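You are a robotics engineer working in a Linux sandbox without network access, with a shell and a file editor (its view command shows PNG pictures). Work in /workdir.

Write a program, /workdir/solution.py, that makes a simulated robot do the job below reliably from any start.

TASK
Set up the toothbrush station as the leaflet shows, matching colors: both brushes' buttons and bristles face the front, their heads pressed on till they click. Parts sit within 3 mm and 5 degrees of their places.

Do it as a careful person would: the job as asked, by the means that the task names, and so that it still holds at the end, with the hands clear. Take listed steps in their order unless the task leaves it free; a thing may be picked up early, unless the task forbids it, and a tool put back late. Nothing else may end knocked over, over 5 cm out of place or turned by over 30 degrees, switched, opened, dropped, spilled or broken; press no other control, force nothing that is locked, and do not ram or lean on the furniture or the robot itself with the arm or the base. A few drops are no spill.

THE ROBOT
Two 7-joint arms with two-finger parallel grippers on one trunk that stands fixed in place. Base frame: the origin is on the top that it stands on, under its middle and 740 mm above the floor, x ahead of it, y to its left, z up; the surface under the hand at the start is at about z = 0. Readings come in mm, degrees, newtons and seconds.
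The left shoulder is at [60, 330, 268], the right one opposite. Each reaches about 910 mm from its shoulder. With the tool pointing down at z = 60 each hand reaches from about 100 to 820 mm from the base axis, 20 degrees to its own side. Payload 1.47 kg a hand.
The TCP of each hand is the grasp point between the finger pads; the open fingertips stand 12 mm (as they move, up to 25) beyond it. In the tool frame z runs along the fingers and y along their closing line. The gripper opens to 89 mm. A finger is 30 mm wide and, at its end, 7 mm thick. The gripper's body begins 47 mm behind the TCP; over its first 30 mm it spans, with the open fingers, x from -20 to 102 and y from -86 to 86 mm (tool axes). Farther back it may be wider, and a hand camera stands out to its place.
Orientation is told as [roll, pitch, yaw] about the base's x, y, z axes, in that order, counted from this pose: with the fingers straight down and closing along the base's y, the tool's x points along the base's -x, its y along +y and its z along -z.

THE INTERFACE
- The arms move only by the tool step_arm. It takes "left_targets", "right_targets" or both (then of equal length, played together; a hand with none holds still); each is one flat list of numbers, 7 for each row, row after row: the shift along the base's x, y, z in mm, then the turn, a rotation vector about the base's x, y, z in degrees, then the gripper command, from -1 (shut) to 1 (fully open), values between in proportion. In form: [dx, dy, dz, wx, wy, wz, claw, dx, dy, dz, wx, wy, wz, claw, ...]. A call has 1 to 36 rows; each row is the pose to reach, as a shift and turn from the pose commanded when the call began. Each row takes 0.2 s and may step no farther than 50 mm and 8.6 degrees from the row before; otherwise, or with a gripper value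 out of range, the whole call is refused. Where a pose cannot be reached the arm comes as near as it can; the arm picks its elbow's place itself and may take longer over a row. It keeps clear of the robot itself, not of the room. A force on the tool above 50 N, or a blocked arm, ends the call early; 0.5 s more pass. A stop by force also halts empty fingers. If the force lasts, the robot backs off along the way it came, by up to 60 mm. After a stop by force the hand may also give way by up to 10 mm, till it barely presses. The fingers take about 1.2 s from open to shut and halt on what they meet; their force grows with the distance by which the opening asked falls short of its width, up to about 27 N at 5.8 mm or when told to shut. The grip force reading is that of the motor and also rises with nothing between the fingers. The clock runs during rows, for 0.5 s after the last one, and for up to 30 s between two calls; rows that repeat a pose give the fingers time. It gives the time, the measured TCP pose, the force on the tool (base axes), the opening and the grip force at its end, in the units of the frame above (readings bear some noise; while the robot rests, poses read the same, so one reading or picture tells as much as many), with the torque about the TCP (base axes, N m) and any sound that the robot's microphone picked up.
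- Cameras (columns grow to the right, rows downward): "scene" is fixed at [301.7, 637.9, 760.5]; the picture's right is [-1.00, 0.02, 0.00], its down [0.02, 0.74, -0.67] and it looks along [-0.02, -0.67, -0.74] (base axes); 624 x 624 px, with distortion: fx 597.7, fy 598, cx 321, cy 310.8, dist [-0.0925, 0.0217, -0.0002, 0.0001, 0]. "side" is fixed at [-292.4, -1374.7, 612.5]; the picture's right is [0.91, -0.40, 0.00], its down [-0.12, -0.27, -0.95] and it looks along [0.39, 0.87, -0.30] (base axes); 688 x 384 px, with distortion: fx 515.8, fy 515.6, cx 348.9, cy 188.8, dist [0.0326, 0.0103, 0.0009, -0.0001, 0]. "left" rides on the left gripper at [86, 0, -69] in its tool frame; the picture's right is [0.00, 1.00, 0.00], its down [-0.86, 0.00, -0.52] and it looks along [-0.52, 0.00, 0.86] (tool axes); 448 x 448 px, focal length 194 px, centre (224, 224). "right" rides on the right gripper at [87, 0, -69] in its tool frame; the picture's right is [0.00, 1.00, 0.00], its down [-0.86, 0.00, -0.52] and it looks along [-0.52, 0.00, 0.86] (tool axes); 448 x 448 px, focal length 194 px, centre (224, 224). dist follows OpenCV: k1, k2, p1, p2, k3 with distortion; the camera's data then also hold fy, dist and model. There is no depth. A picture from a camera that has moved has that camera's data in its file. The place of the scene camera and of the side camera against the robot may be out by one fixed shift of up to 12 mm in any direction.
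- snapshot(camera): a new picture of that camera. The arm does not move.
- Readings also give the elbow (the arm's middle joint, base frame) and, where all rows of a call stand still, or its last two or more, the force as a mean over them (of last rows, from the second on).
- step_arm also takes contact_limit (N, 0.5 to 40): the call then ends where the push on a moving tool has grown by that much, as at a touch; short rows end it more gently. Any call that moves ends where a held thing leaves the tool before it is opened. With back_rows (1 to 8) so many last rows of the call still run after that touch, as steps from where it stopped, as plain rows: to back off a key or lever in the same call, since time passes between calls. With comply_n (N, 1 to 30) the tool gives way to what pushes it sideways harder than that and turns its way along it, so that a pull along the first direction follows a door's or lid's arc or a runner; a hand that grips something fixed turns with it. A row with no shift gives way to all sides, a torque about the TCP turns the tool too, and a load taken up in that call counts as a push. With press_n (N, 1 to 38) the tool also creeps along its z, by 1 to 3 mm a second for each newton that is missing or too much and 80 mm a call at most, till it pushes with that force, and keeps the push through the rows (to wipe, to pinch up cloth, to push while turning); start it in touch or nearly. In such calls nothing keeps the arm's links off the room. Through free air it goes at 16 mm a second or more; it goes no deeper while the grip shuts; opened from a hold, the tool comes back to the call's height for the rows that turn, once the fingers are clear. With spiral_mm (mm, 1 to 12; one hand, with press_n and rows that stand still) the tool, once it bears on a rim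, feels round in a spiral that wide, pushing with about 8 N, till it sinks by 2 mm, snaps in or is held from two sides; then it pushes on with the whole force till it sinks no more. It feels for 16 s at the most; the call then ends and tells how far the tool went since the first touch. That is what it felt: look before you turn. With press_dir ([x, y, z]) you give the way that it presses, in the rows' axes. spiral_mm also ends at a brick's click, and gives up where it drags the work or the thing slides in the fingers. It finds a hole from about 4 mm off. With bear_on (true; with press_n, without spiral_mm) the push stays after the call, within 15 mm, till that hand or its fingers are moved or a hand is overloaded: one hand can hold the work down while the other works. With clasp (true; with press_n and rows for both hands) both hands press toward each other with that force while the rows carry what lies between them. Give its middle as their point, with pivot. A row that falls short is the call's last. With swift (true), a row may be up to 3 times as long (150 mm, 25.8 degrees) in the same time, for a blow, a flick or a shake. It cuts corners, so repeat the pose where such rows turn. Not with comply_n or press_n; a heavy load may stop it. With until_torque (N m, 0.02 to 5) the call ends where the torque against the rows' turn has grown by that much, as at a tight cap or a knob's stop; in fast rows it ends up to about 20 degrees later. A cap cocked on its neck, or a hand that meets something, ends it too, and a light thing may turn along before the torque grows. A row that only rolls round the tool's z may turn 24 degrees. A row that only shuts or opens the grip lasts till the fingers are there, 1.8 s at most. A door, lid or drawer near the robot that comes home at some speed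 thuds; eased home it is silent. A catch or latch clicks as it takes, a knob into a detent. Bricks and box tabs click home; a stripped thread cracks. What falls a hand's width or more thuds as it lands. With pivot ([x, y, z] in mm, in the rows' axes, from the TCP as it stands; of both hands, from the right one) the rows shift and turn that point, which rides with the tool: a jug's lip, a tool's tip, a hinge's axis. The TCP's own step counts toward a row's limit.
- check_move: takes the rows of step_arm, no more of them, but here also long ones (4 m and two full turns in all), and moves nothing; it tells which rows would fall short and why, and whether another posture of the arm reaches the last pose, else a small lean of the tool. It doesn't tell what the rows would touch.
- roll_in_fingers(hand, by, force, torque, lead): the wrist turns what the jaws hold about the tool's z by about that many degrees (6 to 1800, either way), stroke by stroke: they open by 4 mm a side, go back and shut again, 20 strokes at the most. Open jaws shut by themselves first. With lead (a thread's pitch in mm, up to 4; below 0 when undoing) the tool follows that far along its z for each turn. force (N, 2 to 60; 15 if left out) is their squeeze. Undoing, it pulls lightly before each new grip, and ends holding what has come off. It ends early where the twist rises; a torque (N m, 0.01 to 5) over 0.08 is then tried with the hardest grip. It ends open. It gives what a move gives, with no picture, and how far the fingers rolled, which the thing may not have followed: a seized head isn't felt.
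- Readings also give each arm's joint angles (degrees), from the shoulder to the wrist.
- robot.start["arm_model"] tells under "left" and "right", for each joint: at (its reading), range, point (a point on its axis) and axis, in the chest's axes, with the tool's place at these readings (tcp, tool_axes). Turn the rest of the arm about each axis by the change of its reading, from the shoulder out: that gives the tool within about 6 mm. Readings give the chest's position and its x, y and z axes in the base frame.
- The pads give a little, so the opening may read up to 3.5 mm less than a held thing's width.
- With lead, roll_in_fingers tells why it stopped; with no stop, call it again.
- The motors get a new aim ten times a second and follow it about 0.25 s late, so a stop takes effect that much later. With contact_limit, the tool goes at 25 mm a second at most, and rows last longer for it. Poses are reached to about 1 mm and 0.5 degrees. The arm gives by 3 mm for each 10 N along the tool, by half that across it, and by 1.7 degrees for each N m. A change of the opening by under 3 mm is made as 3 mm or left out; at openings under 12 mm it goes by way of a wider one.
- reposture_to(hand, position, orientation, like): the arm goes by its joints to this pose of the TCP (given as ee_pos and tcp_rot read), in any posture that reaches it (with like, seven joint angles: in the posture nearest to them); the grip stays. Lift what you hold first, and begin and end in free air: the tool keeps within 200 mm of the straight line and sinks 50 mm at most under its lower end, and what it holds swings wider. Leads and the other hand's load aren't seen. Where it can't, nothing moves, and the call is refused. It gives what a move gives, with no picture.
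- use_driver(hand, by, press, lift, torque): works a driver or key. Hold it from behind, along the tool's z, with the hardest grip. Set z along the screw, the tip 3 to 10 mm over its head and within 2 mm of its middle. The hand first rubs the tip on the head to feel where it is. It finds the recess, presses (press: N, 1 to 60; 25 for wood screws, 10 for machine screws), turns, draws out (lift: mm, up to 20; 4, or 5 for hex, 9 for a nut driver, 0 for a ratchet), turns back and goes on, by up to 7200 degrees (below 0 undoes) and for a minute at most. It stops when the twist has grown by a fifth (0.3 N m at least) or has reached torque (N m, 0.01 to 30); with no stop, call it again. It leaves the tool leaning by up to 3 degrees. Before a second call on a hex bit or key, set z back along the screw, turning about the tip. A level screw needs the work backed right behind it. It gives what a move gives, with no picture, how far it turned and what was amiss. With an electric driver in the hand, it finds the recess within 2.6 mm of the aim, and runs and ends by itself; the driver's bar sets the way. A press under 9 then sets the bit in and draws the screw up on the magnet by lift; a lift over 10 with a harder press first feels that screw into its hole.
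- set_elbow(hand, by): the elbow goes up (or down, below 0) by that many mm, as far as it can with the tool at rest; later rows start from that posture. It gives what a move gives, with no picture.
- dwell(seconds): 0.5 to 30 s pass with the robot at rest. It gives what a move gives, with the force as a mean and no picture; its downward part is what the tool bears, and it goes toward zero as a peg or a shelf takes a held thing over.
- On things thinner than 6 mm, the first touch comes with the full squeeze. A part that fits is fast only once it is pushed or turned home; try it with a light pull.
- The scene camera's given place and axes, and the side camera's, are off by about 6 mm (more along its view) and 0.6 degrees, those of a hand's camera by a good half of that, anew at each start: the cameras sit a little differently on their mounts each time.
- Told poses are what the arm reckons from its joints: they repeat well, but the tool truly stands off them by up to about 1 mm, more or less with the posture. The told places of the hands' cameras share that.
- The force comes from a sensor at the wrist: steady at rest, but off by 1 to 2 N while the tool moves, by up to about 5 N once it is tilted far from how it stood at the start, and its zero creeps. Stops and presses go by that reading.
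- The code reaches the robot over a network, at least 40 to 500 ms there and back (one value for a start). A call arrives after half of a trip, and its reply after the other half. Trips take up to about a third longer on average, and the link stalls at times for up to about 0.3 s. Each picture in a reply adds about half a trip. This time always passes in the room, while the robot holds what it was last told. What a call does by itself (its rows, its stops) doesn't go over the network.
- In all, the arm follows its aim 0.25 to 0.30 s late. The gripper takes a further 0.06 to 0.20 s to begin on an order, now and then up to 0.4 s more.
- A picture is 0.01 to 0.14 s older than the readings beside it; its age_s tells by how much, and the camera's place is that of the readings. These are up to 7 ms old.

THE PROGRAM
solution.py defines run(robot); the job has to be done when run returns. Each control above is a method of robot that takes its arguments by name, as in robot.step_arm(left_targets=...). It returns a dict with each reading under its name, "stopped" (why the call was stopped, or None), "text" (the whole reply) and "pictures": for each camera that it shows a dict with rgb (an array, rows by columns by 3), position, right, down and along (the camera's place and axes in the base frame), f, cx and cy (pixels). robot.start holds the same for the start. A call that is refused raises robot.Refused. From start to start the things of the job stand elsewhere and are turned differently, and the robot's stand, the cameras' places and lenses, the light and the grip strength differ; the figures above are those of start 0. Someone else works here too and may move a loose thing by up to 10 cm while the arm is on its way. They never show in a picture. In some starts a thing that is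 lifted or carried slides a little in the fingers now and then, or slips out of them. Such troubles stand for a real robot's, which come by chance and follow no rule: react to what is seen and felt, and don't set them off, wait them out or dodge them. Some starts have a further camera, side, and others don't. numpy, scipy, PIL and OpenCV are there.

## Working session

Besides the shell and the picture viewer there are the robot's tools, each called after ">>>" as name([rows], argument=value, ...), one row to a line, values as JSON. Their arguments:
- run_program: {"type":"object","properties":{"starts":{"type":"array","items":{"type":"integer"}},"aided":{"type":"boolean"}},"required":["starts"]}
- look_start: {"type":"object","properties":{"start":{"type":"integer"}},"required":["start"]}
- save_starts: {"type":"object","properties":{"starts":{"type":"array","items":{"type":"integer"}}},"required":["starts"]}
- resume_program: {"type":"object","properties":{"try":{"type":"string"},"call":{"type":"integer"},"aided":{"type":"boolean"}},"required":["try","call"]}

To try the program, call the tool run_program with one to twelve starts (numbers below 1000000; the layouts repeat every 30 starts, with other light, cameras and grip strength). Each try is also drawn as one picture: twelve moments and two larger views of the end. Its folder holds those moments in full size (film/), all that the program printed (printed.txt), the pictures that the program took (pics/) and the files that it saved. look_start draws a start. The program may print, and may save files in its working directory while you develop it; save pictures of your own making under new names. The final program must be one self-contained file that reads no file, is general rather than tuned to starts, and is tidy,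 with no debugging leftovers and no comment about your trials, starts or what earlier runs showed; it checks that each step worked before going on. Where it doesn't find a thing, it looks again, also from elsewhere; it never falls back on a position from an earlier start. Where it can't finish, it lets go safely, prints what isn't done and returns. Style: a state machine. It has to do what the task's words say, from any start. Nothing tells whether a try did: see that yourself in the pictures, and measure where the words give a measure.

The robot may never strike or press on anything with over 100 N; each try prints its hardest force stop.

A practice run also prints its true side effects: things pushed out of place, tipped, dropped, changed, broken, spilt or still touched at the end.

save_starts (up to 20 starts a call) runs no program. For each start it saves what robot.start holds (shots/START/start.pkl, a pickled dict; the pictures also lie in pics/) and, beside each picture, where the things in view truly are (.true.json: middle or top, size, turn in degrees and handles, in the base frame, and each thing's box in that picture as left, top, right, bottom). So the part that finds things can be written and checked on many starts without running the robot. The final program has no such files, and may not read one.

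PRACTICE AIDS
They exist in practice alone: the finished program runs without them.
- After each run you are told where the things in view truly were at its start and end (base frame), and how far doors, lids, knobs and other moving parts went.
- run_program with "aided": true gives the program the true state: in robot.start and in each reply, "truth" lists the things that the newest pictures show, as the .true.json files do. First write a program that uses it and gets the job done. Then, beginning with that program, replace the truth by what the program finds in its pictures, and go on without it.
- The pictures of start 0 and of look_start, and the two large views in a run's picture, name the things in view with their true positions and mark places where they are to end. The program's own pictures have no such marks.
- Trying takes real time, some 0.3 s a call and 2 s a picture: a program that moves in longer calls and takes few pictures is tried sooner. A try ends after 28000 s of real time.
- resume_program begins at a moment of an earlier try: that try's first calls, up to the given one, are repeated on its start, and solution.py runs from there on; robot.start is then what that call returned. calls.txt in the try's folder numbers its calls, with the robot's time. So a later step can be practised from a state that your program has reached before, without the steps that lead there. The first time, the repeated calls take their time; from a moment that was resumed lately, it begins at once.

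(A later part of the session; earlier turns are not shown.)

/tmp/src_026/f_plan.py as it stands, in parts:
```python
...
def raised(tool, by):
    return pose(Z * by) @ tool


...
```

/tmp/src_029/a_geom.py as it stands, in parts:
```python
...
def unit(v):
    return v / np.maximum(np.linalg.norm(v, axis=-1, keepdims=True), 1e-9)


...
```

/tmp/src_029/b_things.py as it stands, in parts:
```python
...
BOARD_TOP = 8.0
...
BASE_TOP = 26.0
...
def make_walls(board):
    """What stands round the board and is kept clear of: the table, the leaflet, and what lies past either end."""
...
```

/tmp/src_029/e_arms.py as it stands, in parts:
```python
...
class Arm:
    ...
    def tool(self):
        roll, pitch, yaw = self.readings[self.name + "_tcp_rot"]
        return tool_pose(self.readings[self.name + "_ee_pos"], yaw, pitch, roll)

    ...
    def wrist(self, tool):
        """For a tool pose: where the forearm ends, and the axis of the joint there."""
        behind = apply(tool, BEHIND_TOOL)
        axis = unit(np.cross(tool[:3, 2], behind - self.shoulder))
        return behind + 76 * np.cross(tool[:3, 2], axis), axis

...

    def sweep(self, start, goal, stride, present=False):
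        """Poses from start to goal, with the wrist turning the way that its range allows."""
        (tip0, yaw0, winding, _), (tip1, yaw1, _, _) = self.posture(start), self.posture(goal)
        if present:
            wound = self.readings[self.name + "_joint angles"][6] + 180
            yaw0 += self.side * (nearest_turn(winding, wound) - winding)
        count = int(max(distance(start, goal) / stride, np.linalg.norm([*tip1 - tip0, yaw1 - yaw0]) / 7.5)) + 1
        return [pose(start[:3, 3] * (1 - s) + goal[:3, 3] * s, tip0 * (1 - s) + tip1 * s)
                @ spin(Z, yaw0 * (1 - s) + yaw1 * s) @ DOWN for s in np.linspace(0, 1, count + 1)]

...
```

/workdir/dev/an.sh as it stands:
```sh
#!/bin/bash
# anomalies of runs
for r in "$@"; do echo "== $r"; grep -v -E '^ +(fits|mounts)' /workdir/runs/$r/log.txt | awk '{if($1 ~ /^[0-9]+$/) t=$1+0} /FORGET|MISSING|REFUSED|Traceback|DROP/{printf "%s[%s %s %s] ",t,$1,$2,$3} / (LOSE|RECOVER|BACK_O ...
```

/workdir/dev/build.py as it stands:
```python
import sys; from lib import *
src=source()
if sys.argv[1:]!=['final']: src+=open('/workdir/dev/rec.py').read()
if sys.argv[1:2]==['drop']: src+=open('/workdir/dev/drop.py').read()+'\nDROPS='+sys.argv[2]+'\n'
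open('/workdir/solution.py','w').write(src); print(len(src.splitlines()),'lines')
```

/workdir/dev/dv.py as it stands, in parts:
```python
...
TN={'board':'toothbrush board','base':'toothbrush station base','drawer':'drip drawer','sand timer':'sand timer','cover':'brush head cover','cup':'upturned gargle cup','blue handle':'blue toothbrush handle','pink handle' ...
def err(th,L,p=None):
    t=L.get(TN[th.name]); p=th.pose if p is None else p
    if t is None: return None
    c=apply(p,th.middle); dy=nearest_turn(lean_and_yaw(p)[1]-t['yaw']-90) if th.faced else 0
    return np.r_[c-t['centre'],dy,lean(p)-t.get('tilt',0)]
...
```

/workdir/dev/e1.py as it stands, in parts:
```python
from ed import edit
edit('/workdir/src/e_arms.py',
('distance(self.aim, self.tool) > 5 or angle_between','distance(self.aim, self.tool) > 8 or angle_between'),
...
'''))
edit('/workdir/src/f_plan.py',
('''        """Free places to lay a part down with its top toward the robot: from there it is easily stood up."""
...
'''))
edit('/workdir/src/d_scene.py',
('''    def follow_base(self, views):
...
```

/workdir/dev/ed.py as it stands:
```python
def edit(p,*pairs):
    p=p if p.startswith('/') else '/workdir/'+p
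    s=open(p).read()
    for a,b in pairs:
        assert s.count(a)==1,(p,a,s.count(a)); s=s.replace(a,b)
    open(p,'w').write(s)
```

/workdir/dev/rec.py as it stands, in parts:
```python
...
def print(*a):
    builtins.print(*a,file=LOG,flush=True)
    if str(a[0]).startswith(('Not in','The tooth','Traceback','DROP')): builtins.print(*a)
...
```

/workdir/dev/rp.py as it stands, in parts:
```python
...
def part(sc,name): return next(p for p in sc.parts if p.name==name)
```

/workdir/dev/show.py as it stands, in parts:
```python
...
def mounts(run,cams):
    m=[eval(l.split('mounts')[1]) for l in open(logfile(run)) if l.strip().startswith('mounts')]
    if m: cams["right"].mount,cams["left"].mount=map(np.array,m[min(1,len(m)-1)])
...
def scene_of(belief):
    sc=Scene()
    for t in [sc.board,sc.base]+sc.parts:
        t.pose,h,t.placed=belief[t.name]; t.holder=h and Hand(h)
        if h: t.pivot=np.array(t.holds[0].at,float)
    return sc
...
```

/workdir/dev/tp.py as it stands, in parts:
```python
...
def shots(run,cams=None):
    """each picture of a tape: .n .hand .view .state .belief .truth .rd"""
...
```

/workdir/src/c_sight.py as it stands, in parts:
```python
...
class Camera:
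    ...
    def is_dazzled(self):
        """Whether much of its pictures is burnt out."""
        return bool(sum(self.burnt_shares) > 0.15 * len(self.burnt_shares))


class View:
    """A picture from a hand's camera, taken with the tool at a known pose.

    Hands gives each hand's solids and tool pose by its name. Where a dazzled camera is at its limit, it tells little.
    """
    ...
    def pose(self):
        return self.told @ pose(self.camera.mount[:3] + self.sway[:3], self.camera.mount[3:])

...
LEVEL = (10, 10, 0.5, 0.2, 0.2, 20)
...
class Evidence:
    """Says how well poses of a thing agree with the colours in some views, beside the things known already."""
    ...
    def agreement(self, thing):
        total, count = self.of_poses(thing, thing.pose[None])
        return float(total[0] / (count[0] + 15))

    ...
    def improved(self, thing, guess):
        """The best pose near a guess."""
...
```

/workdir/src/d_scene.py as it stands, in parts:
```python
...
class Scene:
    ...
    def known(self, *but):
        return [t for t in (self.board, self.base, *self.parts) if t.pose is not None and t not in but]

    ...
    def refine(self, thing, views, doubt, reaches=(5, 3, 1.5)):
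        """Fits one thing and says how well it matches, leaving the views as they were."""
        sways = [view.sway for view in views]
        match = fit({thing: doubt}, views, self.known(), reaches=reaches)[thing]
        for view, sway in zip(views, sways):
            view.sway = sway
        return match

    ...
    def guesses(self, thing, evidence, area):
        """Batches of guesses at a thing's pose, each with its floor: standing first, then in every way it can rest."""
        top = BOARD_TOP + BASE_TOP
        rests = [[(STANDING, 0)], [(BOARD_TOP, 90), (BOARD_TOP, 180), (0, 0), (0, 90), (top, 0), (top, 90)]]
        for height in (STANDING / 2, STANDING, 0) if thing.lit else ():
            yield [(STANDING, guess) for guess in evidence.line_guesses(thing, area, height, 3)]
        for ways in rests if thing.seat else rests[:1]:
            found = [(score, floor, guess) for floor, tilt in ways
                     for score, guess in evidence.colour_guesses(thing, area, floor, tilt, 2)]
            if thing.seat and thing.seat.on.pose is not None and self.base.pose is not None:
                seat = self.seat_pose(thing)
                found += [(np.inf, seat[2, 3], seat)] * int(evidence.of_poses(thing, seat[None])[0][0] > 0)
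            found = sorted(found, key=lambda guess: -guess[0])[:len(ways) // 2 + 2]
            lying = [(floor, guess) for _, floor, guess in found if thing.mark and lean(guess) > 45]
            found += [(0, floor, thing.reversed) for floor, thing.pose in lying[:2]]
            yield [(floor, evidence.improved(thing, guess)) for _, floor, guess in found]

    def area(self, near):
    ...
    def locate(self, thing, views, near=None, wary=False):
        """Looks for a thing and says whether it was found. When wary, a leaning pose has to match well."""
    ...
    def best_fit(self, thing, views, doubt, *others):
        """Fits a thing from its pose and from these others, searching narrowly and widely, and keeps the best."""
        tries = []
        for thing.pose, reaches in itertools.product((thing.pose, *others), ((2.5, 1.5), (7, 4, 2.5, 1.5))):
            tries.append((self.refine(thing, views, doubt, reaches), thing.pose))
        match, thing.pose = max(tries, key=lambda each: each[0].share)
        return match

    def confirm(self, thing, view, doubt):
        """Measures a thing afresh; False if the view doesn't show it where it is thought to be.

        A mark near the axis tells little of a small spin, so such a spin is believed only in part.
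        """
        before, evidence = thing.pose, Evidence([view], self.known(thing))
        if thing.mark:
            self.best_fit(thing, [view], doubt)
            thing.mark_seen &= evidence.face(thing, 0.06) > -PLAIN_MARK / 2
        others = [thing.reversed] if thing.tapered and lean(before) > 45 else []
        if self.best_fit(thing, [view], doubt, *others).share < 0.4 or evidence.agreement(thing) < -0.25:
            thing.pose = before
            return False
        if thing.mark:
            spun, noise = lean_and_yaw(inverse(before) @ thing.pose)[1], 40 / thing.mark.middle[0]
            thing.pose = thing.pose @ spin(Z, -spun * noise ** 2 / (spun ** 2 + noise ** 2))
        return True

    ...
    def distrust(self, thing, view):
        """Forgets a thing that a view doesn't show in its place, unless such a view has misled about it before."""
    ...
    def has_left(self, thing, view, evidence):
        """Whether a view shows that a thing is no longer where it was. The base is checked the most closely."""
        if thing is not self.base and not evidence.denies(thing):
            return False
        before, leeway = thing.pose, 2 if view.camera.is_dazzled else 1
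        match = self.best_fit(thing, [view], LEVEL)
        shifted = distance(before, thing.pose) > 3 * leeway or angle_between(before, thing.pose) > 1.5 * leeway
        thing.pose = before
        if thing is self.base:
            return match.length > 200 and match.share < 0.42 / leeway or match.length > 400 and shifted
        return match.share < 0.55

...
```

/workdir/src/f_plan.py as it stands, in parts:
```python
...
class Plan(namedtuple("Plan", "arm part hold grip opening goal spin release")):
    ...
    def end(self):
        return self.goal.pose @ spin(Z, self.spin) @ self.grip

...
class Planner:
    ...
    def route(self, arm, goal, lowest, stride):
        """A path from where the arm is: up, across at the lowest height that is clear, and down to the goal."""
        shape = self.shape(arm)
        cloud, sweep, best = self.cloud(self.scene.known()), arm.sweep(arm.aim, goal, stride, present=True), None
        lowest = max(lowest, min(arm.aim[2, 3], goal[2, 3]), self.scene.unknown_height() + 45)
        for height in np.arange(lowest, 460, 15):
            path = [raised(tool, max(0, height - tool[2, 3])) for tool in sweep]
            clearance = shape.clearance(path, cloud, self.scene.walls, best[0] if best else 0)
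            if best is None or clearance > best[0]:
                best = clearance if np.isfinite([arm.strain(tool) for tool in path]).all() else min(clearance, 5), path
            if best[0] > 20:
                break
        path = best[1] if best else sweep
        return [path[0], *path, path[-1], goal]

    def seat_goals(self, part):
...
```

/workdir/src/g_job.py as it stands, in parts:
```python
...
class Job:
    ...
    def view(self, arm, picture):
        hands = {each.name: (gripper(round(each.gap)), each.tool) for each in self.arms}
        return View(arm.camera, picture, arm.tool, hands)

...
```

>>> run_program(starts=[137,146,147,165,135,176], aided=true)

```text
start 137: the program ran to its end; ended at 378 s after 197 calls; force stops 0; side effects: none; picture: runs/032_start137/film.png
truly, at the start (base frame, mm): blue toothbrush handle middle [378.0, 290.0, 91.0], turned -70.0 degrees; pink toothbrush handle middle [378.0, 210.0, 91.0], turned -115.0 degrees; green brush head middle [306.0, -180.0, 48.0], turned -90.0 degrees; yellow brush head middle [226.0, -180.0, 48.0], turned -90.0 degrees; brush head cover middle [357.0, -283.0, 64.0], turned 46.0 degrees; upturned gargle cup middle [161.0, 284.0, 48.0], turned -99.0 degrees; sand timer middle [415.0, 91.0, 49.0], turned 34.0 degrees; drip drawer middle [202.0, 185.0, 18.0], turned -90.0 degrees; blue brush head middle [226.0, -249.0, 48.0], turned -110.0 degrees; pink brush head middle [306.0, -251.0, 48.0], turned -65.0 degrees; toothbrush station leaflet middle [583.0, 21.0, 133.0], turned -91.0 degrees; toothbrush station base middle [348.0, 20.0, 34.0], turned -90.0 degrees; toothbrush board middle [308.0, 20.0, 11.0], turned -90.0 degrees; blue guest towel middle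 [298.0, -502.0, 22.0], its own corners [[374.0, -600.0, 3.0], [279.0, -537.0, 3.0], [166.0, -539.0, 34.0], [352.0, -356.0, 13.0]], 30% lying open; bamboo towel tray middle [578.0, -480.0, 14.0], turned -90.0 degrees; lavender guest soap middle [433.0, 480.0, 19.0], turned -93.0 degrees
truly, at the end (base frame, mm): blue toothbrush handle middle [330.0, 50.0, 117.0], turned -89.0 degrees; pink toothbrush handle middle [330.0, -9.0, 117.0], turned -90.0 degrees; green brush head middle [346.0, -60.0, 82.0], turned -90.0 degrees; yellow brush head middle [346.0, -84.0, 82.0], turned -90.0 degrees; brush head cover middle [349.0, -71.0, 90.0], turned 61.0 degrees; upturned gargle cup middle [349.0, 112.0, 75.0], turned 111.0 degrees; sand timer middle [379.0, 20.0, 75.0], turned 34.0 degrees; drip drawer middle [322.0, 20.0, 22.0], turned -90.0 degrees; blue brush head middle [328.0, 51.0, 220.0], turned -90.0 degrees; pink brush head middle [328.0, -9.0, 220.0], turned -90.0 degrees; blue guest towel middle [298.0, -502.0, 22.0], its own corners [[374.0, -600.0, 3.0], [279.0, -537.0, 3.0], [166.0, -539.0, 34.0], [352.0, -354.0, 12.0]], 30% lying open; lavender guest soap middle [367.0, 480.0, 19.0], turned -86.0 degrees; lavender guest soap middle [433.0, 480.0, 19.0], turned -93.0 degrees; bamboo drain grid middle [400.0, 578.0, 19.0], turned -2.0 degrees; china soap dish middle [525.0, 530.0, 18.0], turned -90.0 degrees; soap board middle [513.0, 530.0, 4.0], turned -90.0 degrees
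The toothbrush station is set up.

start 146: the program ran to its end; ended at 352 s after 194 calls; force stops 0; side effects: none; picture: runs/032_start146/film.png
truly, at the start (base frame, mm): blue toothbrush handle middle [428.0, 190.0, 91.0], turned -70.0 degrees; pink toothbrush handle middle [428.0, 110.0, 91.0], turned -115.0 degrees; green brush head middle [356.0, -280.0, 48.0], turned -90.0 degrees; yellow brush head middle [276.0, -280.0, 48.0], turned -90.0 degrees; brush head cover middle [425.0, -387.0, 65.0], turned 179.0 degrees; upturned gargle cup middle [267.0, 301.0, 48.0], turned -134.0 degrees; sand timer middle [336.0, 223.0, 48.0], turned -78.0 degrees; drip drawer middle [244.0, 145.0, 18.0], turned 178.0 degrees; blue brush head middle [276.0, -349.0, 49.0], turned -110.0 degrees; pink brush head middle [356.0, -351.0, 49.0], turned -65.0 degrees; blue guest towel middle [348.0, -602.0, 22.0], its own corners [[424.0, -700.0, 3.0], [329.0, -637.0, 3.0], [216.0, -639.0, 34.0], [402.0, -455.0, 13.0]], 30% lying open; toothbrush station base middle [398.0, -80.0, 34.0], turned -90.0 degrees; toothbrush board middle [358.0, -80.0, 11.0], turned -90.0 degrees; toothbrush station leaflet middle [643.0, -95.0, 133.0], turned -88.0 degrees; lavender guest soap middle [417.0, 380.0, 19.0], turned -86.0 degrees; lavender guest soap middle [483.0, 380.0, 19.0], turned -93.0 degrees
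truly, at the end (base frame, mm): blue toothbrush handle middle [379.0, -49.0, 117.0], turned -90.0 degrees; pink toothbrush handle middle [380.0, -109.0, 117.0], turned -90.0 degrees; green brush head middle [395.0, -159.0, 82.0], turned -90.0 degrees; yellow brush head middle [395.0, -184.0, 82.0], turned -90.0 degrees; brush head cover middle [398.0, -171.0, 90.0], turned -151.0 degrees; upturned gargle cup middle [398.0, 12.0, 75.0], turned -134.0 degrees; sand timer middle [429.0, -80.0, 75.0], turned -78.0 degrees; drip drawer middle [371.0, -80.0, 22.0], turned -90.0 degrees; blue brush head middle [377.0, -49.0, 220.0], turned -90.0 degrees; pink brush head middle [378.0, -109.0, 220.0], turned -90.0 degrees; bamboo drain grid middle [450.0, 478.0, 19.0], turned -2.0 degrees; blue guest towel middle [348.0, -602.0, 22.0], its own corners [[424.0, -700.0, 3.0], [329.0, -637.0, 3.0], [216.0, -639.0, 34.0], [402.0, -454.0, 12.0]], 30% lying open; lavender guest soap middle [417.0, 380.0, 19.0], turned -86.0 degrees; lavender guest soap middle [483.0, 380.0, 19.0], turned -93.0 degrees; china soap dish middle [575.0, 430.0, 18.0], turned -90.0 degrees; soap board middle [563.0, 430.0, 4.0], turned -90.0 degrees
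The toothbrush station is set up.

start 147: the program ran to its end; ended at 355 s after 205 calls; force stops 0; side effects: none; picture: runs/032_start147/film.png
truly, at the start (base frame, mm): blue toothbrush handle middle [428.0, 240.0, 91.0], turned -70.0 degrees; pink toothbrush handle middle [428.0, 160.0, 91.0], turned -115.0 degrees; green brush head middle [356.0, -230.0, 48.0], turned -90.0 degrees; yellow brush head middle [276.0, -230.0, 48.0], turned -90.0 degrees; brush head cover middle [392.0, -328.0, 65.0], turned -174.0 degrees; upturned gargle cup middle [241.0, 326.0, 48.0], turned 28.0 degrees; sand timer middle [456.0, 199.0, 48.0], turned 120.0 degrees; drip drawer middle [186.0, 171.0, 16.0], turned -36.0 degrees; blue brush head middle [276.0, -299.0, 49.0], turned -110.0 degrees; pink brush head middle [356.0, -301.0, 49.0], turned -65.0 degrees; toothbrush station base middle [398.0, -30.0, 34.0], turned -90.0 degrees; toothbrush board middle [358.0, -30.0, 11.0], turned -90.0 degrees; toothbrush station leaflet middle [637.0, 2.0, 133.0], turned -89.0 degrees; blue guest towel middle [349.0, -552.0, 22.0], its own corners [[425.0, -649.0, 3.0], [329.0, -586.0, 3.0], [217.0, -589.0, 34.0], [402.0, -405.0, 13.0]], 30% lying open
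truly, at the end (base frame, mm): blue toothbrush handle middle [380.0, 0.0, 117.0], turned -90.0 degrees; pink toothbrush handle middle [380.0, -60.0, 117.0], turned -89.0 degrees; green brush head middle [396.0, -110.0, 82.0], turned -91.0 degrees; yellow brush head middle [396.0, -134.0, 82.0], turned -90.0 degrees; brush head cover middle [398.0, -122.0, 90.0], turned -159.0 degrees; upturned gargle cup middle [399.0, 62.0, 75.0], turned 27.0 degrees; sand timer middle [429.0, -30.0, 75.0], turned 150.0 degrees; drip drawer middle [372.0, -29.0, 22.0], turned -90.0 degrees; blue brush head middle [378.0, 0.0, 220.0], turned -91.0 degrees; pink brush head middle [378.0, -59.0, 220.0], turned -90.0 degrees; blue guest towel middle [349.0, -552.0, 22.0], its own corners [[425.0, -649.0, 3.0], [329.0, -586.0, 3.0], [217.0, -589.0, 34.0], [402.0, -404.0, 12.0]], 30% lying open; lavender guest soap middle [417.0, 430.0, 19.0], turned -86.0 degrees; bamboo drain grid middle [450.0, 528.0, 19.0], turned -2.0 degrees; lavender guest soap middle [483.0, 430.0, 19.0], turned -93.0 degrees; china soap dish middle [575.0, 480.0, 18.0], turned -90.0 degrees; soap board middle [563.0, 480.0, 4.0], turned -90.0 degrees
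The toothbrush station is set up.

start 165: the program ran to its end; ended at 365 s after 241 calls; force stops 0; side effects: none; picture: runs/032_start165/film.png
truly, at the start (base frame, mm): blue toothbrush handle middle [378.0, 290.0, 91.0], turned -70.0 degrees; pink toothbrush handle middle [378.0, 210.0, 91.0], turned -115.0 degrees; green brush head middle [306.0, -180.0, 48.0], turned -90.0 degrees; yellow brush head middle [226.0, -180.0, 48.0], turned -90.0 degrees; brush head cover middle [461.0, -261.0, 64.0], turned -20.0 degrees; upturned gargle cup middle [176.0, 308.0, 48.0], turned 16.0 degrees; sand timer middle [431.0, 303.0, 48.0], turned -11.0 degrees; drip drawer middle [182.0, 158.0, 18.0], turned -38.0 degrees; blue brush head middle [226.0, -249.0, 48.0], turned -110.0 degrees; pink brush head middle [306.0, -251.0, 48.0], turned -65.0 degrees; toothbrush station base middle [348.0, 20.0, 34.0], turned -90.0 degrees; toothbrush board middle [308.0, 20.0, 11.0], turned -90.0 degrees; toothbrush station leaflet middle [591.0, 23.0, 133.0], turned -92.0 degrees; lavender guest soap middle [367.0, 480.0, 19.0], turned -86.0 degrees
truly, at the end (base frame, mm): blue toothbrush handle middle [378.0, 290.0, 91.0], turned -70.0 degrees; pink toothbrush handle middle [378.0, 210.0, 91.0], turned -115.0 degrees; green brush head middle [346.0, -60.0, 82.0], turned -90.0 degrees; yellow brush head middle [346.0, -84.0, 82.0], turned -90.0 degrees; brush head cover middle [461.0, -261.0, 65.0], turned -20.0 degrees; upturned gargle cup middle [176.0, 308.0, 48.0], turned 16.0 degrees; sand timer middle [379.0, 20.0, 75.0], turned -161.0 degrees; drip drawer middle [321.0, 20.0, 22.0], turned -90.0 degrees; blue brush head middle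 [226.0, -249.0, 48.0], turned -110.0 degrees; pink brush head middle [306.0, -251.0, 48.0], turned -65.0 degrees; blue guest towel middle [298.0, -502.0, 22.0], its own corners [[374.0, -600.0, 3.0], [279.0, -537.0, 3.0], [166.0, -539.0, 34.0], [352.0, -355.0, 12.0]], 30% lying open; lavender guest soap middle [367.0, 480.0, 19.0], turned -86.0 degrees; lavender guest soap middle [433.0, 480.0, 19.0], turned -93.0 degrees; bamboo drain grid middle [400.0, 578.0, 19.0], turned -2.0 degrees; china soap dish middle [525.0, 530.0, 18.0], turned -90.0 degrees; soap board middle [513.0, 530.0, 4.0], turned -90.0 degrees
Not in place: cover, cup, pink handle, blue handle, blue head, pink head

start 135: the program ran to its end; ended at 369 s after 194 calls; force stops 0; side effects: none; picture: runs/032_start135/film.png
truly, at the start (base frame, mm): blue toothbrush handle middle [378.0, 290.0, 91.0], turned -70.0 degrees; pink toothbrush handle middle [378.0, 210.0, 91.0], turned -115.0 degrees; green brush head middle [306.0, -180.0, 48.0], turned -90.0 degrees; yellow brush head middle [226.0, -180.0, 48.0], turned -90.0 degrees; brush head cover middle [461.0, -261.0, 64.0], turned -20.0 degrees; upturned gargle cup middle [176.0, 308.0, 48.0], turned 16.0 degrees; sand timer middle [431.0, 303.0, 48.0], turned -11.0 degrees; drip drawer middle [182.0, 158.0, 18.0], turned -38.0 degrees; blue brush head middle [226.0, -249.0, 48.0], turned -110.0 degrees; pink brush head middle [306.0, -251.0, 48.0], turned -65.0 degrees; toothbrush station base middle [348.0, 20.0, 34.0], turned -90.0 degrees; toothbrush station leaflet middle [591.0, 23.0, 133.0], turned -92.0 degrees; toothbrush board middle [308.0, 20.0, 11.0], turned -90.0 degrees; blue guest towel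 middle [299.0, -502.0, 22.0], its own corners [[375.0, -600.0, 3.0], [279.0, -536.0, 3.0], [167.0, -539.0, 34.0], [353.0, -356.0, 13.0]], 30% lying open; bamboo towel tray middle [578.0, -480.0, 14.0], turned -90.0 degrees
truly, at the end (base frame, mm): blue toothbrush handle middle [330.0, 51.0, 117.0], turned -89.0 degrees; pink toothbrush handle middle [330.0, -9.0, 117.0], turned -90.0 degrees; green brush head middle [346.0, -59.0, 82.0], turned -90.0 degrees; yellow brush head middle [346.0, -84.0, 82.0], turned -89.0 degrees; brush head cover middle [348.0, -71.0, 90.0], turned -5.0 degrees; upturned gargle cup middle [349.0, 112.0, 75.0], turned -134.0 degrees; sand timer middle [379.0, 20.0, 75.0], turned -71.0 degrees; drip drawer middle [322.0, 20.0, 22.0], turned -90.0 degrees; blue brush head middle [328.0, 51.0, 220.0], turned -89.0 degrees; pink brush head middle [328.0, -9.0, 220.0], turned -90.0 degrees; blue guest towel middle [299.0, -502.0, 22.0], its own corners [[375.0, -600.0, 3.0], [279.0, -536.0, 3.0], [167.0, -539.0, 34.0], [352.0, -354.0, 12.0]], 30% lying open; lavender guest soap middle [367.0, 480.0, 19.0], turned -86.0 degrees; lavender guest soap middle [433.0, 480.0, 19.0], turned -93.0 degrees; bamboo drain grid middle [400.0, 578.0, 19.0], turned -2.0 degrees; china soap dish middle [525.0, 530.0, 18.0], turned -90.0 degrees; soap board middle [513.0, 530.0, 4.0], turned -90.0 degrees
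The toothbrush station is set up.

start 176: the program ran to its end; ended at 333 s after 208 calls; force stops 0; side effects: none; picture: runs/032_start176/film.png
truly, at the start (base frame, mm): blue toothbrush handle middle [428.0, 190.0, 91.0], turned -70.0 degrees; pink toothbrush handle middle [428.0, 110.0, 91.0], turned -115.0 degrees; green brush head middle [356.0, -280.0, 48.0], turned -90.0 degrees; yellow brush head middle [276.0, -280.0, 48.0], turned -90.0 degrees; brush head cover middle [425.0, -387.0, 65.0], turned 179.0 degrees; upturned gargle cup middle [267.0, 301.0, 48.0], turned -134.0 degrees; sand timer middle [336.0, 223.0, 48.0], turned -78.0 degrees; drip drawer middle [244.0, 145.0, 18.0], turned 178.0 degrees; blue brush head middle [276.0, -349.0, 49.0], turned -110.0 degrees; pink brush head middle [356.0, -351.0, 49.0], turned -65.0 degrees; toothbrush station base middle [398.0, -80.0, 34.0], turned -90.0 degrees; toothbrush station leaflet middle [643.0, -95.0, 133.0], turned -88.0 degrees; toothbrush board middle [358.0, -80.0, 11.0], turned -90.0 degrees; lavender guest soap middle [483.0, 380.0, 19.0], turned -93.0 degrees; lavender guest soap middle [417.0, 380.0, 19.0], turned -86.0 degrees; blue guest towel middle [349.0, -602.0, 22.0], its own corners [[425.0, -699.0, 3.0], [329.0, -636.0, 3.0], [217.0, -639.0, 34.0], [402.0, -455.0, 13.0]], 30% lying open
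truly, at the end (base frame, mm): blue toothbrush handle middle [380.0, -50.0, 117.0], turned -91.0 degrees; pink toothbrush handle middle [380.0, -109.0, 117.0], turned -90.0 degrees; green brush head middle [395.0, -159.0, 82.0], turned -90.0 degrees; yellow brush head middle [395.0, -184.0, 82.0], turned -89.0 degrees; brush head cover middle [398.0, -171.0, 90.0], turned -167.0 degrees; upturned gargle cup middle [398.0, 12.0, 75.0], turned -134.0 degrees; sand timer middle [428.0, -80.0, 75.0], turned -78.0 degrees; drip drawer middle [371.0, -79.0, 22.0], turned -90.0 degrees; blue brush head middle [378.0, -49.0, 220.0], turned -90.0 degrees; pink brush head middle [378.0, -109.0, 220.0], turned -90.0 degrees; bamboo drain grid middle [450.0, 478.0, 19.0], turned -2.0 degrees; blue guest towel middle [349.0, -602.0, 22.0], its own corners [[425.0, -699.0, 3.0], [329.0, -636.0, 3.0], [217.0, -639.0, 34.0], [402.0, -454.0, 13.0]], 30% lying open; lavender guest soap middle [417.0, 380.0, 19.0], turned -86.0 degrees; lavender guest soap middle [483.0, 380.0, 19.0], turned -93.0 degrees; china soap dish middle [575.0, 430.0, 18.0], turned -90.0 degrees; soap board middle [563.0, 430.0, 4.0], turned -90.0 degrees
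The toothbrush station is set up.
```

```bash
cd /workdir/dev; export OMP_NUM_THREADS=1; bash an.sh 032_start137 032_start146 032_start147 032_start135 032_start176 | cut -c1-220; grep -v "^      #\|^        [a-z ]* err\|mounts" /workdir/runs/032_start165/log.txt | cut -c1-330 | sed -n '/green head.*SEAT/,$p' | head -70
```

```text
== 032_start137
113:BACK_OFF 
== 032_start146

== 032_start147
204:notplaced(covererr) 
== 032_start135
138:BACK_OFF 
== 032_start176
163[FORGET cover ] 169[169 407 APPROACH] 179:FIND 
  189   501 CHOOSE    0.2s green head left hold z68 pick [ -0.1   0.   92.9 157.4 494. ] place [ -0.1   0.5  89.9 143.5 419.8] open 30 rel 28 SEAT
  194   511 APPROACH  0.4s green head err [-0.6  0.7 -2.4] yaw 2.7 lean 0.2/0 | base err [-0.4  0.1 -0.6] yaw -0.1 lean 0.6/0
        fits green head:0.87/158 green head:0.87/156 green head:0.87/157 green head:0.87/157 base:0.84/355 base:0.84/355 green head:0.88/217 green head:0.88/219 green head:0.88/219 green head:0.88/219
  199   519 GRASP     0.0s green head err [ 0.8  0.7 -2.5] yaw 1.7 lean 0.2/0 | base err [-0.4  0.1 -0.6] yaw -0.1 lean 0.6/0
  203   525 CARRY     0.1s 
  203   527 ALIGN     0.3s green head err [ 0.3  0.2 -2.7] yaw 0.8 lean 1.4/1 | base err [-0.4  0.1 -0.6] yaw -0.1 lean 0.6/0 | in hand [-0.2  0.3  0.1] [-0.2  1.1  0.2]
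        fits base:0.87/539 base:0.88/544 green head:0.84/128 green head:0.91/127 green head:0.89/124
  207   532 INSERT    0.0s green head err [ 0.5  0.8 -2. ] yaw 0.9 lean 0.6/1 | base err [-0.4  0.1 -0.6] yaw -0.1 lean 0.6/0 | out -1.4
  210   536 RELEASE   0.0s 
  210   537 VERIFY    0.2s green head err [-0.3 -0.2 -0.5] yaw 0.0 lean 0.7/0 | base err [-0.4  0.1 -0.6] yaw -0.1 lean 0.6/0 | off [0.1 0.7 0.2 0.2] placed True
        fits green head:0.86/107 green head:0.86/107 green head:0.84/109 green head:0.84/109 base:0.86/699 base:0.86/700
  215   542 CHOOSE    0.5s cover right hold z104 pick [ -0.    0.2 -15.   24.7 349.5] place [ -0.1   0.5  -0.1  41.9 342.1] open 34 rel 32 SEAT
      FORGET cover
  219   546 APPROACH  0.1s cover MISSING | base err [-0.4  0.1 -0.6] yaw -0.1 lean 0.6/0
        fits cover:0.38/99 cover:0.38/99
  219   546 CHOOSE    0.0s 
  230   559 FIND      1.2s 
        cover MISSING
        fits base:0.63/476 base:0.64/477 base:0.68/272 base:0.64/260 base:0.49/497 base:0.48/489 base:0.54/1255 base:0.50/1209 cover:0.15/384 cover:0.18/187 cover:0.12/336 cover:0.10/397 cover:0.15/388 cover:0.12/399 cover:0.09/303
  230   559 CHOOSE    0.0s 
  271   600 FIND      3.4s 
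        cover MISSING
        fits base:0.75/583 base:0.74/584 base:0.64/639 base:0.64/639 base:0.65/821 base:0.64/816 base:0.62/842 base:0.62/844 base:0.91/573 base:0.91/574 base:0.92/656 base:0.92/656 base:0.89/1140 base:0.89/1137 base:0.89/962 base:0.89/964 base:0.80/6235 base:0.79/6239 cover:0.27/707 cover:0.26/734 cover:0.13/258 cover:0.15/280 c
  271   600 CHOOSE    0.0s 
  311   641 FIND      2.4s 
        cover MISSING
        fits base:0.75/579 base:0.75/580 base:0.83/905 base:0.83/905 base:0.64/798 base:0.59/812 base:0.93/581 base:0.93/581 base:0.87/997 base:0.88/985 base:0.88/820 base:0.87/820 base:0.83/4618 base:0.82/4660 cover:0.12/161 cover:0.20/226 cover:0.08/202 cover:0.05/176 cover:0.38/186 cover:0.29/233 cover:0.25/210 cover:0.08/372
  311   641 CHOOSE    0.0s 
  356   686 FIND      3.5s 
        cover MISSING
        fits base:0.67/590 base:0.67/591 base:0.61/638 base:0.61/638 base:0.75/989 base:0.74/990 base:0.59/804 base:0.59/815 base:0.91/575 base:0.91/575 base:0.93/655 base:0.93/657 base:0.87/1138 base:0.88/1134 base:0.91/955 base:0.91/955 base:0.79/6368 base:0.78/6373 cover:0.24/575 cover:0.23/660 cover:0.10/400 cover:0.29/554 c
  356   686 CHOOSE    0.0s 
Not in place: cover, cup, pink handle, blue handle, blue head, pink head
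  365   692 FINISH    0.0s 
```

```bash
cd /workdir/dev; export OMP_NUM_THREADS=1; cat > p.py <<'EOF'
from ed import edit
edit('src/c_sight.py',
('''        return bool(sum(self.burnt_shares) > 0.15 * len(self.burnt_shares))
''','''        return bool(sum(self.burnt_shares) > 0.15 * len(self.burnt_shares))

    @property
    def leeway(self):
        """How many times worse than usual a match in its pictures may be."""
        return 2 if self.is_dazzled else 1
'''))
edit('src/d_scene.py',
('''        before, leeway = thing.pose, 2 if view.camera.is_dazzled else 1
''','''        before, leeway = thing.pose, view.camera.leeway
'''),
('''        if self.best_fit(thing, [view], doubt, *others).share < 0.4 or evidence.agreement(thing) < -0.25:
''','''        match = self.best_fit(thing, [view], doubt, *others)
        if match.share < 0.4 / view.camera.leeway or evidence.agreement(thing) < -0.25:
'''),
('''        """Batches of guesses at a thing's pose, each with its floor: standing first, then in every way it can rest."""
        top = BOARD_TOP + BASE_TOP
''','''        """Batches of guesses at a thing's pose, each with its floor: standing first, then in every way it can rest.

        A thing that a view has failed to show may also still be where it was.
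        """
        top = BOARD_TOP + BASE_TOP
        unmoved = [(place[2, 3], place) for other, place, _ in self.alarms if other is thing][-1:]
'''),
('''            yield [(floor, evidence.improved(thing, guess)) for _, floor, guess in found]
''','''            yield [(floor, evidence.improved(thing, guess)) for _, floor, guess in found] + unmoved
'''))
EOF
python p.py; bash pn.sh 032_start165 214 272; cat > t.py <<'EOF'
from rp import *
run='032_start165'
S,cams=shots(run); mounts(run,cams)
a=[s for s in S if s.state=='approach'][-1]; F=[s for s in S if s.n>a.n]
sc=scene_of(a.belief); sc.walls=make_walls(sc.board); t=part(sc,'cover'); p0=t.pose
print(a.n,sc.confirm(t,a.view,LEVEL),err(t,a.truth)); t.pose=p0
sc.distrust(t,a.view); c=np.array(a.truth[TN['cover']]['centre']); refine=sc.refine; notes=[]
def r2(th,*a,**k):
    m=refine(th,*a,**k); notes.append((round(m.share,2),round(m.length),round(Evidence(a[0],sc.known(th)).agreement(th),2),round(np.linalg.norm(th.centre-c)))); return m
sc.refine=r2
for g in (F[:3],F[3:11],F[11:19]):
    t.pose=None; notes.clear(); ok=sc.locate(t,[s.view for s in g],None,True); print(ok,ok and err(t,a.truth),sorted(notes,key=lambda n:-n[0])[:4])
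EOF
python t.py | sed 's/np.float64//g'; python mock.py 15 msdb 1 2>&1 | tail -75 | cut -c1-200
```

```text
133 137 141 145 149 153 157 161 166 170 174 178 184 188 192 197 201 205 
133 True [-1.7 -1.  -1.5  0.   0.2]
True [-1.1 -0.3 -1.4  0.   0. ] [((0.57), 539, 0.17, 2), ((0.57), 539, 0.17, 2), ((0.56), 538, 0.17, 2), ((0.56), 538, 0.17, 2)]
False False [((0.54), 754, 0.02, 2), ((0.54), 754, 0.02, 2), ((0.52), 742, 0.02, 2), ((0.52), 742, 0.02, 2)]
False False [((0.44), 516, 0.05, 1), ((0.44), 516, 0.05, 1), ((0.42), 529, 0.03, 4), ((0.42), 529, 0.03, 4)]
  426 choose     0.4s blue handle left hold z128 pick [  0.   -0.   49.2  56.4 276.2] place [ -0.1  -0.   23.9  74.8 305.3] open 40.4 rel 38.4 SEAT
  432 approach   0.3s  | blue handle err [ 0.5  0.1 -0.2] lean 0.1 spin -0.9
  437 grasp      0.0s 
  442 carry      0.1s 
  442 align      0.3s  | blue handle err [ 0.6  0.2 -0.2] lean 0.1 spin -0.3
  446 insert     0.0s 
  449 release    0.0s 
  450 verify     0.2s  | blue handle err [-0.1 -0.2 -0.1] lean 0.1 spin -0.2
  454 choose     0.2s blue head right hold z68 pick [  -9.3    3.5 -111.   145.6  162. ] place [-10.    1.1 -96.1 160.2 484.6] open 30 rel 28 SEAT
  460 approach   0.2s  | blue head err [ 0.7  0.6 -0.2] lean 0.0 spin -0.9
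  464 grasp      0.0s 
      MOCK slide blue head [-1.1  0.   3. ] 1.0
      MOCK slip blue head [ 240.9 -250.5   15.1]
  467 carry      0.2s 
  468 recover    0.0s 
  469 lose       0.0s 
  469 choose     0.0s blue head right hold z68 pick [  -0.     0.  -180.   280.3  576.5] place [-10.    1.1 -96.1 160.2 484.6] open 30 rel 28 SEAT
  484 find       1.3s base:0.4 drawer:0.5 sand timer:0.3 yellow head:0.7 green head:0.9 cover:0.6 cup:0.7 pink handle:0.1 blue handle:0.3 blue head:0.3 pink head:0.2 | blue head err [ 0.2 -0.  -0.2] l
  490 choose     0.3s blue head left hold z68 pick [ -9.5 -27.7 152.5 238.9 455.4] place [-52.  -30.  -60.   28.3 407.6] open 30 rel 28 ASIDE
  498 approach   0.3s  | blue head err [-0.5 -0.1 -0.4] lean 1.0 spin -3.7
  502 grasp      0.0s 
  511 carry      0.1s 
  511 align      0.2s  | blue head err [ 0.1 -0.2 -0.5] lean 0.9 spin -0.3
  514 insert     0.0s 
      MOCK set down blue head
  517 release    0.0s 
  517 verify     0.1s  | blue head err [-0.4 -1.  -0.3] lean 0.1 spin -0.8
  518 choose     0.3s blue head left hold z68 pick [  0.   -0.1 -60.6  17.8 588.2] place [ -0.1  -0.   83.9 135.5 355.9] open 30 rel 28 SEAT
  525 approach   0.2s  | blue head err [ 0.3 -0.3 -0.4] lean 0.1 spin -0.6
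  529 grasp      0.0s 
      MOCK slide blue head [-0.6  0.   2.2] 1.9
      MOCK FELL SHORT [ 193.3 -316.9  314.9]
  531 carry      0.4s 
  532 recover    0.0s 
      MOCK FELL SHORT [ 193.3 -316.9  314.3]
  533 carry      0.2s 
  534 recover    0.0s 
  534 put_down   0.1s 
      MOCK FELL SHORT [ 193.3 -316.9  313.2]
  535 carry      0.4s 
  536 recover    0.0s 
  537 put_down   0.1s 
  538 carry      0.4s 
  539 recover    0.0s 
  539 put_down   0.1s 
  540 carry      0.4s 
  541 recover    0.0s 
      MOCK set down blue head
  557 put_down   0.0s 
  557 choose     0.0s blue head left hold z68 pick [ -0.    0.  180.  280.3 576.5] place [  0.   -0.   90.  147.5 534.2] open 30 rel 28 ASIDE
  577 find       0.6s base:0.4 drawer:0.5 sand timer:0.3 yellow head:0.7 green head:0.9 cover:0.6 cup:0.7 pink handle:0.1 blue handle:0.3 blue head:0.5 pink head:0.2 | blue head err [-0.3  0.1 -0.5] l
  582 choose     0.3s blue head left hold z68 pick [ -0.   -0.  118.5 196.9 588. ] place [ -0.1  -0.  263.9 315.5 355.9] open 30 rel 28 SEAT
  590 approach   0.4s  | blue head err [-0.  -0.3 -0.6] lean 0.1 spin -0.3
  594 grasp      0.0s 
      MOCK slip blue head [ 204.8 -334.3   15.1]
  597 carry      0.4s 
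  598 recover    0.0s 
  599 lose       0.0s 
  599 choose     0.0s blue head left hold z68 pick [ -0.    0.  180.  280.3 576.5] place [ -0.1  -0.  263.9 315.5 355.9] open 30 rel 28 SEAT
      MOCK FELL SHORT [ 192.6 -316.4  327.7]
  600 find       0.2s base:0.4 drawer:0.5 sand timer:0.3 yellow head:0.7 green head:0.9 cover:0.6 cup:0.7 pink handle:0.1 blue handle:0.3 blue head:-- pink head:0.2
  601 recover    0.2s 
  601 choose     0.0s blue head left hold z68 pick [ -0.    0.  180.  280.3 576.5] place [ -0.1  -0.  263.9 315.5 355.9] open 30 rel 28 SEAT
  602 find       0.2s base:0.4 drawer:0.5 sand timer:0.3 yellow head:0.7 green head:0.9 cover:0.6 cup:0.7 pink handle:0.1 blue handle:0.3 blue head:-- pink head:0.2
  603 recover    0.2s 
  603 choose     0.0s blue head left hold z68 pick [ -0.    0.  180.  280.3 576.5] place [ -0.1  -0.  263.9 315.5 355.9] open 30 rel 28 SEAT
  604 find       0.2s base:0.4 drawer:0.5 sand timer:0.3 yellow head:0.7 green head:0.9 cover:0.6 cup:0.7 pink handle:0.1 blue handle:0.3 blue head:-- pink head:0.2
  605 recover    0.2s 
  605 choose     0.0s blue head left hold z68 pick [ -0.    0.  180.  280.3 576.5] place [ -0.1  -0.  263.9 315.5 355.9] open 30 rel 28 SEAT
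  606 find       0.2s base:0.4 drawer:0.5 sand timer:0.3 yellow head:0.7 green head:0.9 cover:0.6 cup:0.7 pink handle:0.1 blue handle:0.3 blue head:-- pink head:0.2
  607 recover    0.2s 
  607 choose     0.0s blue head left hold z68 pick [ -0.    0.  180.  280.3 576.5] place [ -0.1  -0.  263.9 315.5 355.9] open 30 rel 28 SEAT
Not in place: blue head, pink head
  608 finish     0.2s 
START 15 msdb 1 BAD [('blue head', array([-166.1,  396.8,   90. ,   75.5])), ('pink head', array([-172.6,  258.5,    0. ,   31.1]))] sim 608 pics 91 calls 206 cpu 48 
```

```bash
cd /workdir/dev; export OMP_NUM_THREADS=1; cat > p.py <<'EOF'
from ed import edit
edit('src/e_arms.py',
('''    def sweep(self, start, goal, stride, present=False):
''','''    def drawn_in(self, tool):
        """A tool pose, shifted level toward the shoulder if the arm would be stretched too far."""
        offset = self.wrist(tool)[0] - self.shoulder
        excess = np.hypot(*offset[:2]) - np.sqrt(max(625 ** 2 - offset[2] ** 2, 0))
        return pose(-unit(offset * (1, 1, 0)) * max(excess, 0)) @ tool

    def sweep(self, start, goal, stride, present=False):
'''))
edit('src/f_plan.py',
('''            path = [raised(tool, max(0, height - tool[2, 3])) for tool in sweep]
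''','''            path = [arm.drawn_in(raised(tool, max(0, height - tool[2, 3]))) for tool in sweep]
'''),
('''        return [path[0], *path, path[-1], goal]
''','''        up, down = (raised(end, min(stride - 1, top[2, 3] - end[2, 3])) for end, top in ((arm.aim, path[0]), (goal, path[-1])))
        return [up, path[0], *path, path[-1], down, goal]
'''))
EOF
python p.py; python - <<'EOF'
from ed import edit
edit('src/f_plan.py',
('''        up, down = (raised(end, min(stride - 1, top[2, 3] - end[2, 3])) for end, top in ((arm.aim, path[0]), (goal, path[-1])))
        return [up, path[0], *path, path[-1], down, goal]
''','''        up = raised(arm.aim, min(stride - 1, (path[0] - arm.aim)[2, 3]))
        down = raised(goal, min(stride - 1, (path[-1] - goal)[2, 3]))
        return [up, path[0], *path, path[-1], down, goal]
'''))
EOF
(python mock.py "[15,4,8]" msdb 1 > /tmp/a.txt 2>&1 &) ; python mock.py "[20,21,22]" msdb 2; sleep 20; cat /tmp/a.txt
```

```text
The toothbrush station is set up.
START 20 msdb 2 ok [] sim 708 pics 99 calls 232 cpu 54 ['set down drawer', 'slide sand timer [0.6 0.  2. ] -2.6', 'slip sand timer [482.6 310.3  19. ]', 'laid down sand timer', 'set down sand timer', 'slide sand timer [0.8 0.  4.9] 5.1', 'slip sand timer [303.6 217.2  19. ]', 'slide sand timer [0.9 0.  2.5] 0.4', 'set down sand timer', 'slide cover [-0.8  0.   3.3] 3.7', 'set down cover', 'slide green head [-0.6  0.   2.2] -0.5', 'moved cover [ 436.8 -171.3   63.6]', 'moved pink handle [406.7 256.   91.1]', 'slide blue handle [-2.7  0.   3.7] 1.2', 'slide blue head [-1.4  0.   4.3] -0.1', 'set down blue head']
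The toothbrush station is set up.
START 21 msdb 2 ok [] sim 543 pics 84 calls 168 cpu 40 ['slide drawer [-4.2  0.   5.6] 2.8', 'set down drawer', 'COLLISION hand hits drawer', 'slip drawer [281.7 -35.3  17.2]', 'set down drawer', 'moved yellow head [ 284.9 -303.5   47.4]', 'slide yellow head [1.1 0.  2.4] -1.6', 'slide green head [-2.   0.   5.8] 3.0', 'touch rim green head 2.2', 'moved base [364.  -75.7  33.6]', 'COLLISION hand hits yellow head', 'slide cover [-4.   0.   2.1] 0.6', 'slip cover [ 377.1 -263.7   37. ]', 'set down cover', 'slide cover [-2.5  0.   3.1] -0.4', 'slide blue head [-0.1  0.   3.2] -5.0']
The toothbrush station is set up.
START 22 msdb 2 ok [] sim 848 pics 128 calls 245 cpu 70 ['slip drawer [187.9  98.5  17.2]', 'set down drawer', 'moved green head [ 249.3 -156.4   47.4]', 'slide cover [-0.5  0.   3.2] 0.1', 'slip cover [ 294.6 -158.4   37. ]', 'slip cover [ 289.  -189.4   37. ]', 'set down cover', 'moved cup [201.2 357.7  48.6]', 'slide cup [-3.5  0.   4.4] 2.2', 'moved pink handle [355.7 246.1  91.1]', 'slide pink handle [1.8 0.  3.8] -1.5', 'moved base [323.8  10.4  33.6]', 'touch held blue handle hits blue head', 'moved pink head [ 341.2 -192.    47.4]', 'slide pink head [1.6 0.  4. ] 1.6', 'slip pink head [ 379.8 -215.5   15.1]', 'set down pink head', 'slip pink head [ 402.1 -225.8   15.1]', 'set down pink head']
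The toothbrush station is set up.
START 15 msdb 1 ok [] sim 573 pics 88 calls 174 cpu 42 ['set down drawer', 'slide drawer [0.6 0.  5.4] 1.9', 'slip drawer [225.3  16.8  17.2]', 'set down drawer', 'slide sand timer [-0.2  0.   5.8] 0.9', 'touch rim sand timer 1.4', 'moved yellow head [ 266.  -176.    47.4]', 'slide cover [1.6 0.  3.8] 1.2', 'slip cover [ 421.9 -266.3   37. ]', 'set down cover', 'slide cover [-1.3  0.   3.3] -3.0', 'moved base [332.2  -6.1  33.6]', 'moved base [338.1  14.4  33.6]', 'slide pink head [1.2 0.  5.2] -3.3', 'touch rim pink head 3.2']
The toothbrush station is set up.
START 4 msdb 1 ok [] sim 643 pics 94 calls 203 cpu 45 ['set down drawer', 'moved base [347.9  86.3  33.6]', 'moved cover [ 454.1 -303.8   63.6]', 'slip cover [ 457.4 -328.6   37. ]', 'set down cover', 'moved cup [322.5 388.5  48.6]', 'slide cup [-1.8  0.   3.2] 1.4', 'moved base [415.2  38.7  33.6]', 'moved blue head [ 305.4 -293.    47.4]', 'moved pink head [ 351.9 -223.4   47.4]', 'slide pink head [-0.2  0.   4.7] -0.9', 'set down pink head', 'slide pink head [-0.6  0.   5.5] 2.5', 'touch rim pink head 4.1']
The toothbrush station is set up.
START 8 msdb 1 ok [] sim 908 pics 138 calls 273 cpu 69 ['moved base [375.5 -96.4  33.6]', 'COLLISION floor', 'set down drawer', 'COLLISION hand hits wall', 'COLLISION held drawer hits base', 'set down drawer', 'slide sand timer [-1.9  0.   3.4] -2.1', 'moved base [373.6 -75.1  33.6]', 'slip yellow head [ 262.3 -258.3   15.1]', 'slip yellow head [ 400.  -284.4   15.1]', 'slide yellow head [-3.6  0.   2.3] -0.4', 'laid down yellow head', 'set down yellow head', 'slide green head [-3.5  0.   3.1] -1.3', 'moved cup [279.6 237.1  48.6]', 'moved base [349.  -72.1  33.6]', 'moved blue handle [425.9 145.3  91.1]', 'slide blue handle [0.3 0.  2.5] 1.7',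 'slip blue head [ 286.8 -295.1   15.1]', 'slip blue head [ 247.7 -285.8   15.1]', 'set down blue head', 'slip blue head [ 441.2 -406.2   17. ]', 'slide blue head [-0.8  0.   2.8] 0.0', 'set down blue head', 'slip blue head [ 399.7 -329.4   15.1]', 'set down blue head', 'moved pink head [ 301.3 -329.1   47.4]', 'slip pink head [ 303.2 -360.7   15.1]', 'set down pink head']
```

```bash
cd /workdir/dev; python build.py; cp -r ../src /tmp/src_033; cat drop.py; cat an.sh
```

```text
2200 lines


def sabotage(job,tape):
    """dev only: handles a subset of the parts, and opens the fingers once on the way with some of them"""
    rng=np.random.default_rng(int(tape.start['pictures']['left']['rgb'].sum())); sc=job.scene
    cx=tape.truth[TN['base']]['centre']; key=next((k for k in DROPS if isinstance(k,tuple) and np.allclose(tape.truth[TN['drawer']]['centre'][:2],k,atol=2)),'*')
    todo=DROPS[key]
    if isinstance(todo,int): chosen=rng.choice(10,todo,replace=False,p=np.array([1,2,2,2,1,1,2,2,2,2])/17); todo=[p.name+'!'*(i in chosen) for i,p in enumerate(sc.parts)]
    pending={n.rstrip('!'):n.count('!') for n in todo}
    skipped=[p for p in sc.parts if p.name not in pending]
    choose,inspect=job.choose,job.inspect
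    class Parts(list): pass
    def choose2():
        if tape.t>DROPS.get('time',430): print('DROP test: out of time'); return job.finish
        for p in skipped:
            p.placed=True
        nxt=choose()
        if nxt==job.finish:
            p=next((p for p in sc.parts if not p.placed),None)
            if p and not job.ending: print('DROP test: gave up on',p.name); job.tries[p]=0; skipped.extend(q for q in sc.parts if q is p or q.seat.on is p); return job.choose
        for p in skipped: p.placed=False
        return job.finish if nxt==job.inspect and skipped else nxt
    job.choose=choose2
    nxt0=job.planner.next_step
    def next_step(part):
        for p in skipped: p.placed=False
        return nxt0(part)
    job.planner.next_step=next_step
    for arm in job.arms:
        def move(path,stride=45,arm=arm,f=arm.move):
            p=job.held
            if tape.state=='carry' and p and p.holder is arm and pending.get(p.name) and job.plan.goal.length:
                pending[p.name]-=1; rows=rows_through(arm.aim,path,stride); k=int(rng.integers(2,len(rows)))
                k=min(max(k,5),len(rows)-1,18); kw=arm.targets(rows[:k+3]); flat=kw[arm.name+'_targets']; arm.opening=min(arm.gap+16,88)
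                for i in range(k,len(flat)//7): flat[7*i+6]=2*arm.opening/88.8-1
                arm.readings.update(tape.step_arm(**kw)); arm.aim=arm.tool; print('DROP',p.name,'near',apply(arm.tool@p.pose,p.middle)); raise Halted
            f(path,stride)
        arm.move=move
#!/bin/bash
# anomalies of runs
for r in "$@"; do echo "== $r"; grep -v -E '^ +(fits|mounts)' /workdir/runs/$r/log.txt | awk '{if($1 ~ /^[0-9]+$/) t=$1+0} /FORGET|MISSING|REFUSED|Traceback|DROP/{printf "%s[%s %s %s] ",t,$1,$2,$3} / (LOSE|RECOVER|BACK_OFF|REPLAN|PUT_DOWN|STUDY|NUDGE|FIND|GIVE_UP) /{printf "%s:%s ",t,$3} /CHOOSE.*ASIDE/{if($5!="drawer")printf "%s:aside(%s%s) ",t,$5,$6} /VERIFY.*placed False/{if($5!="drawer")printf "%s:notplaced(%s%s) ",t,$5,$6} END{print ""}'; done
```

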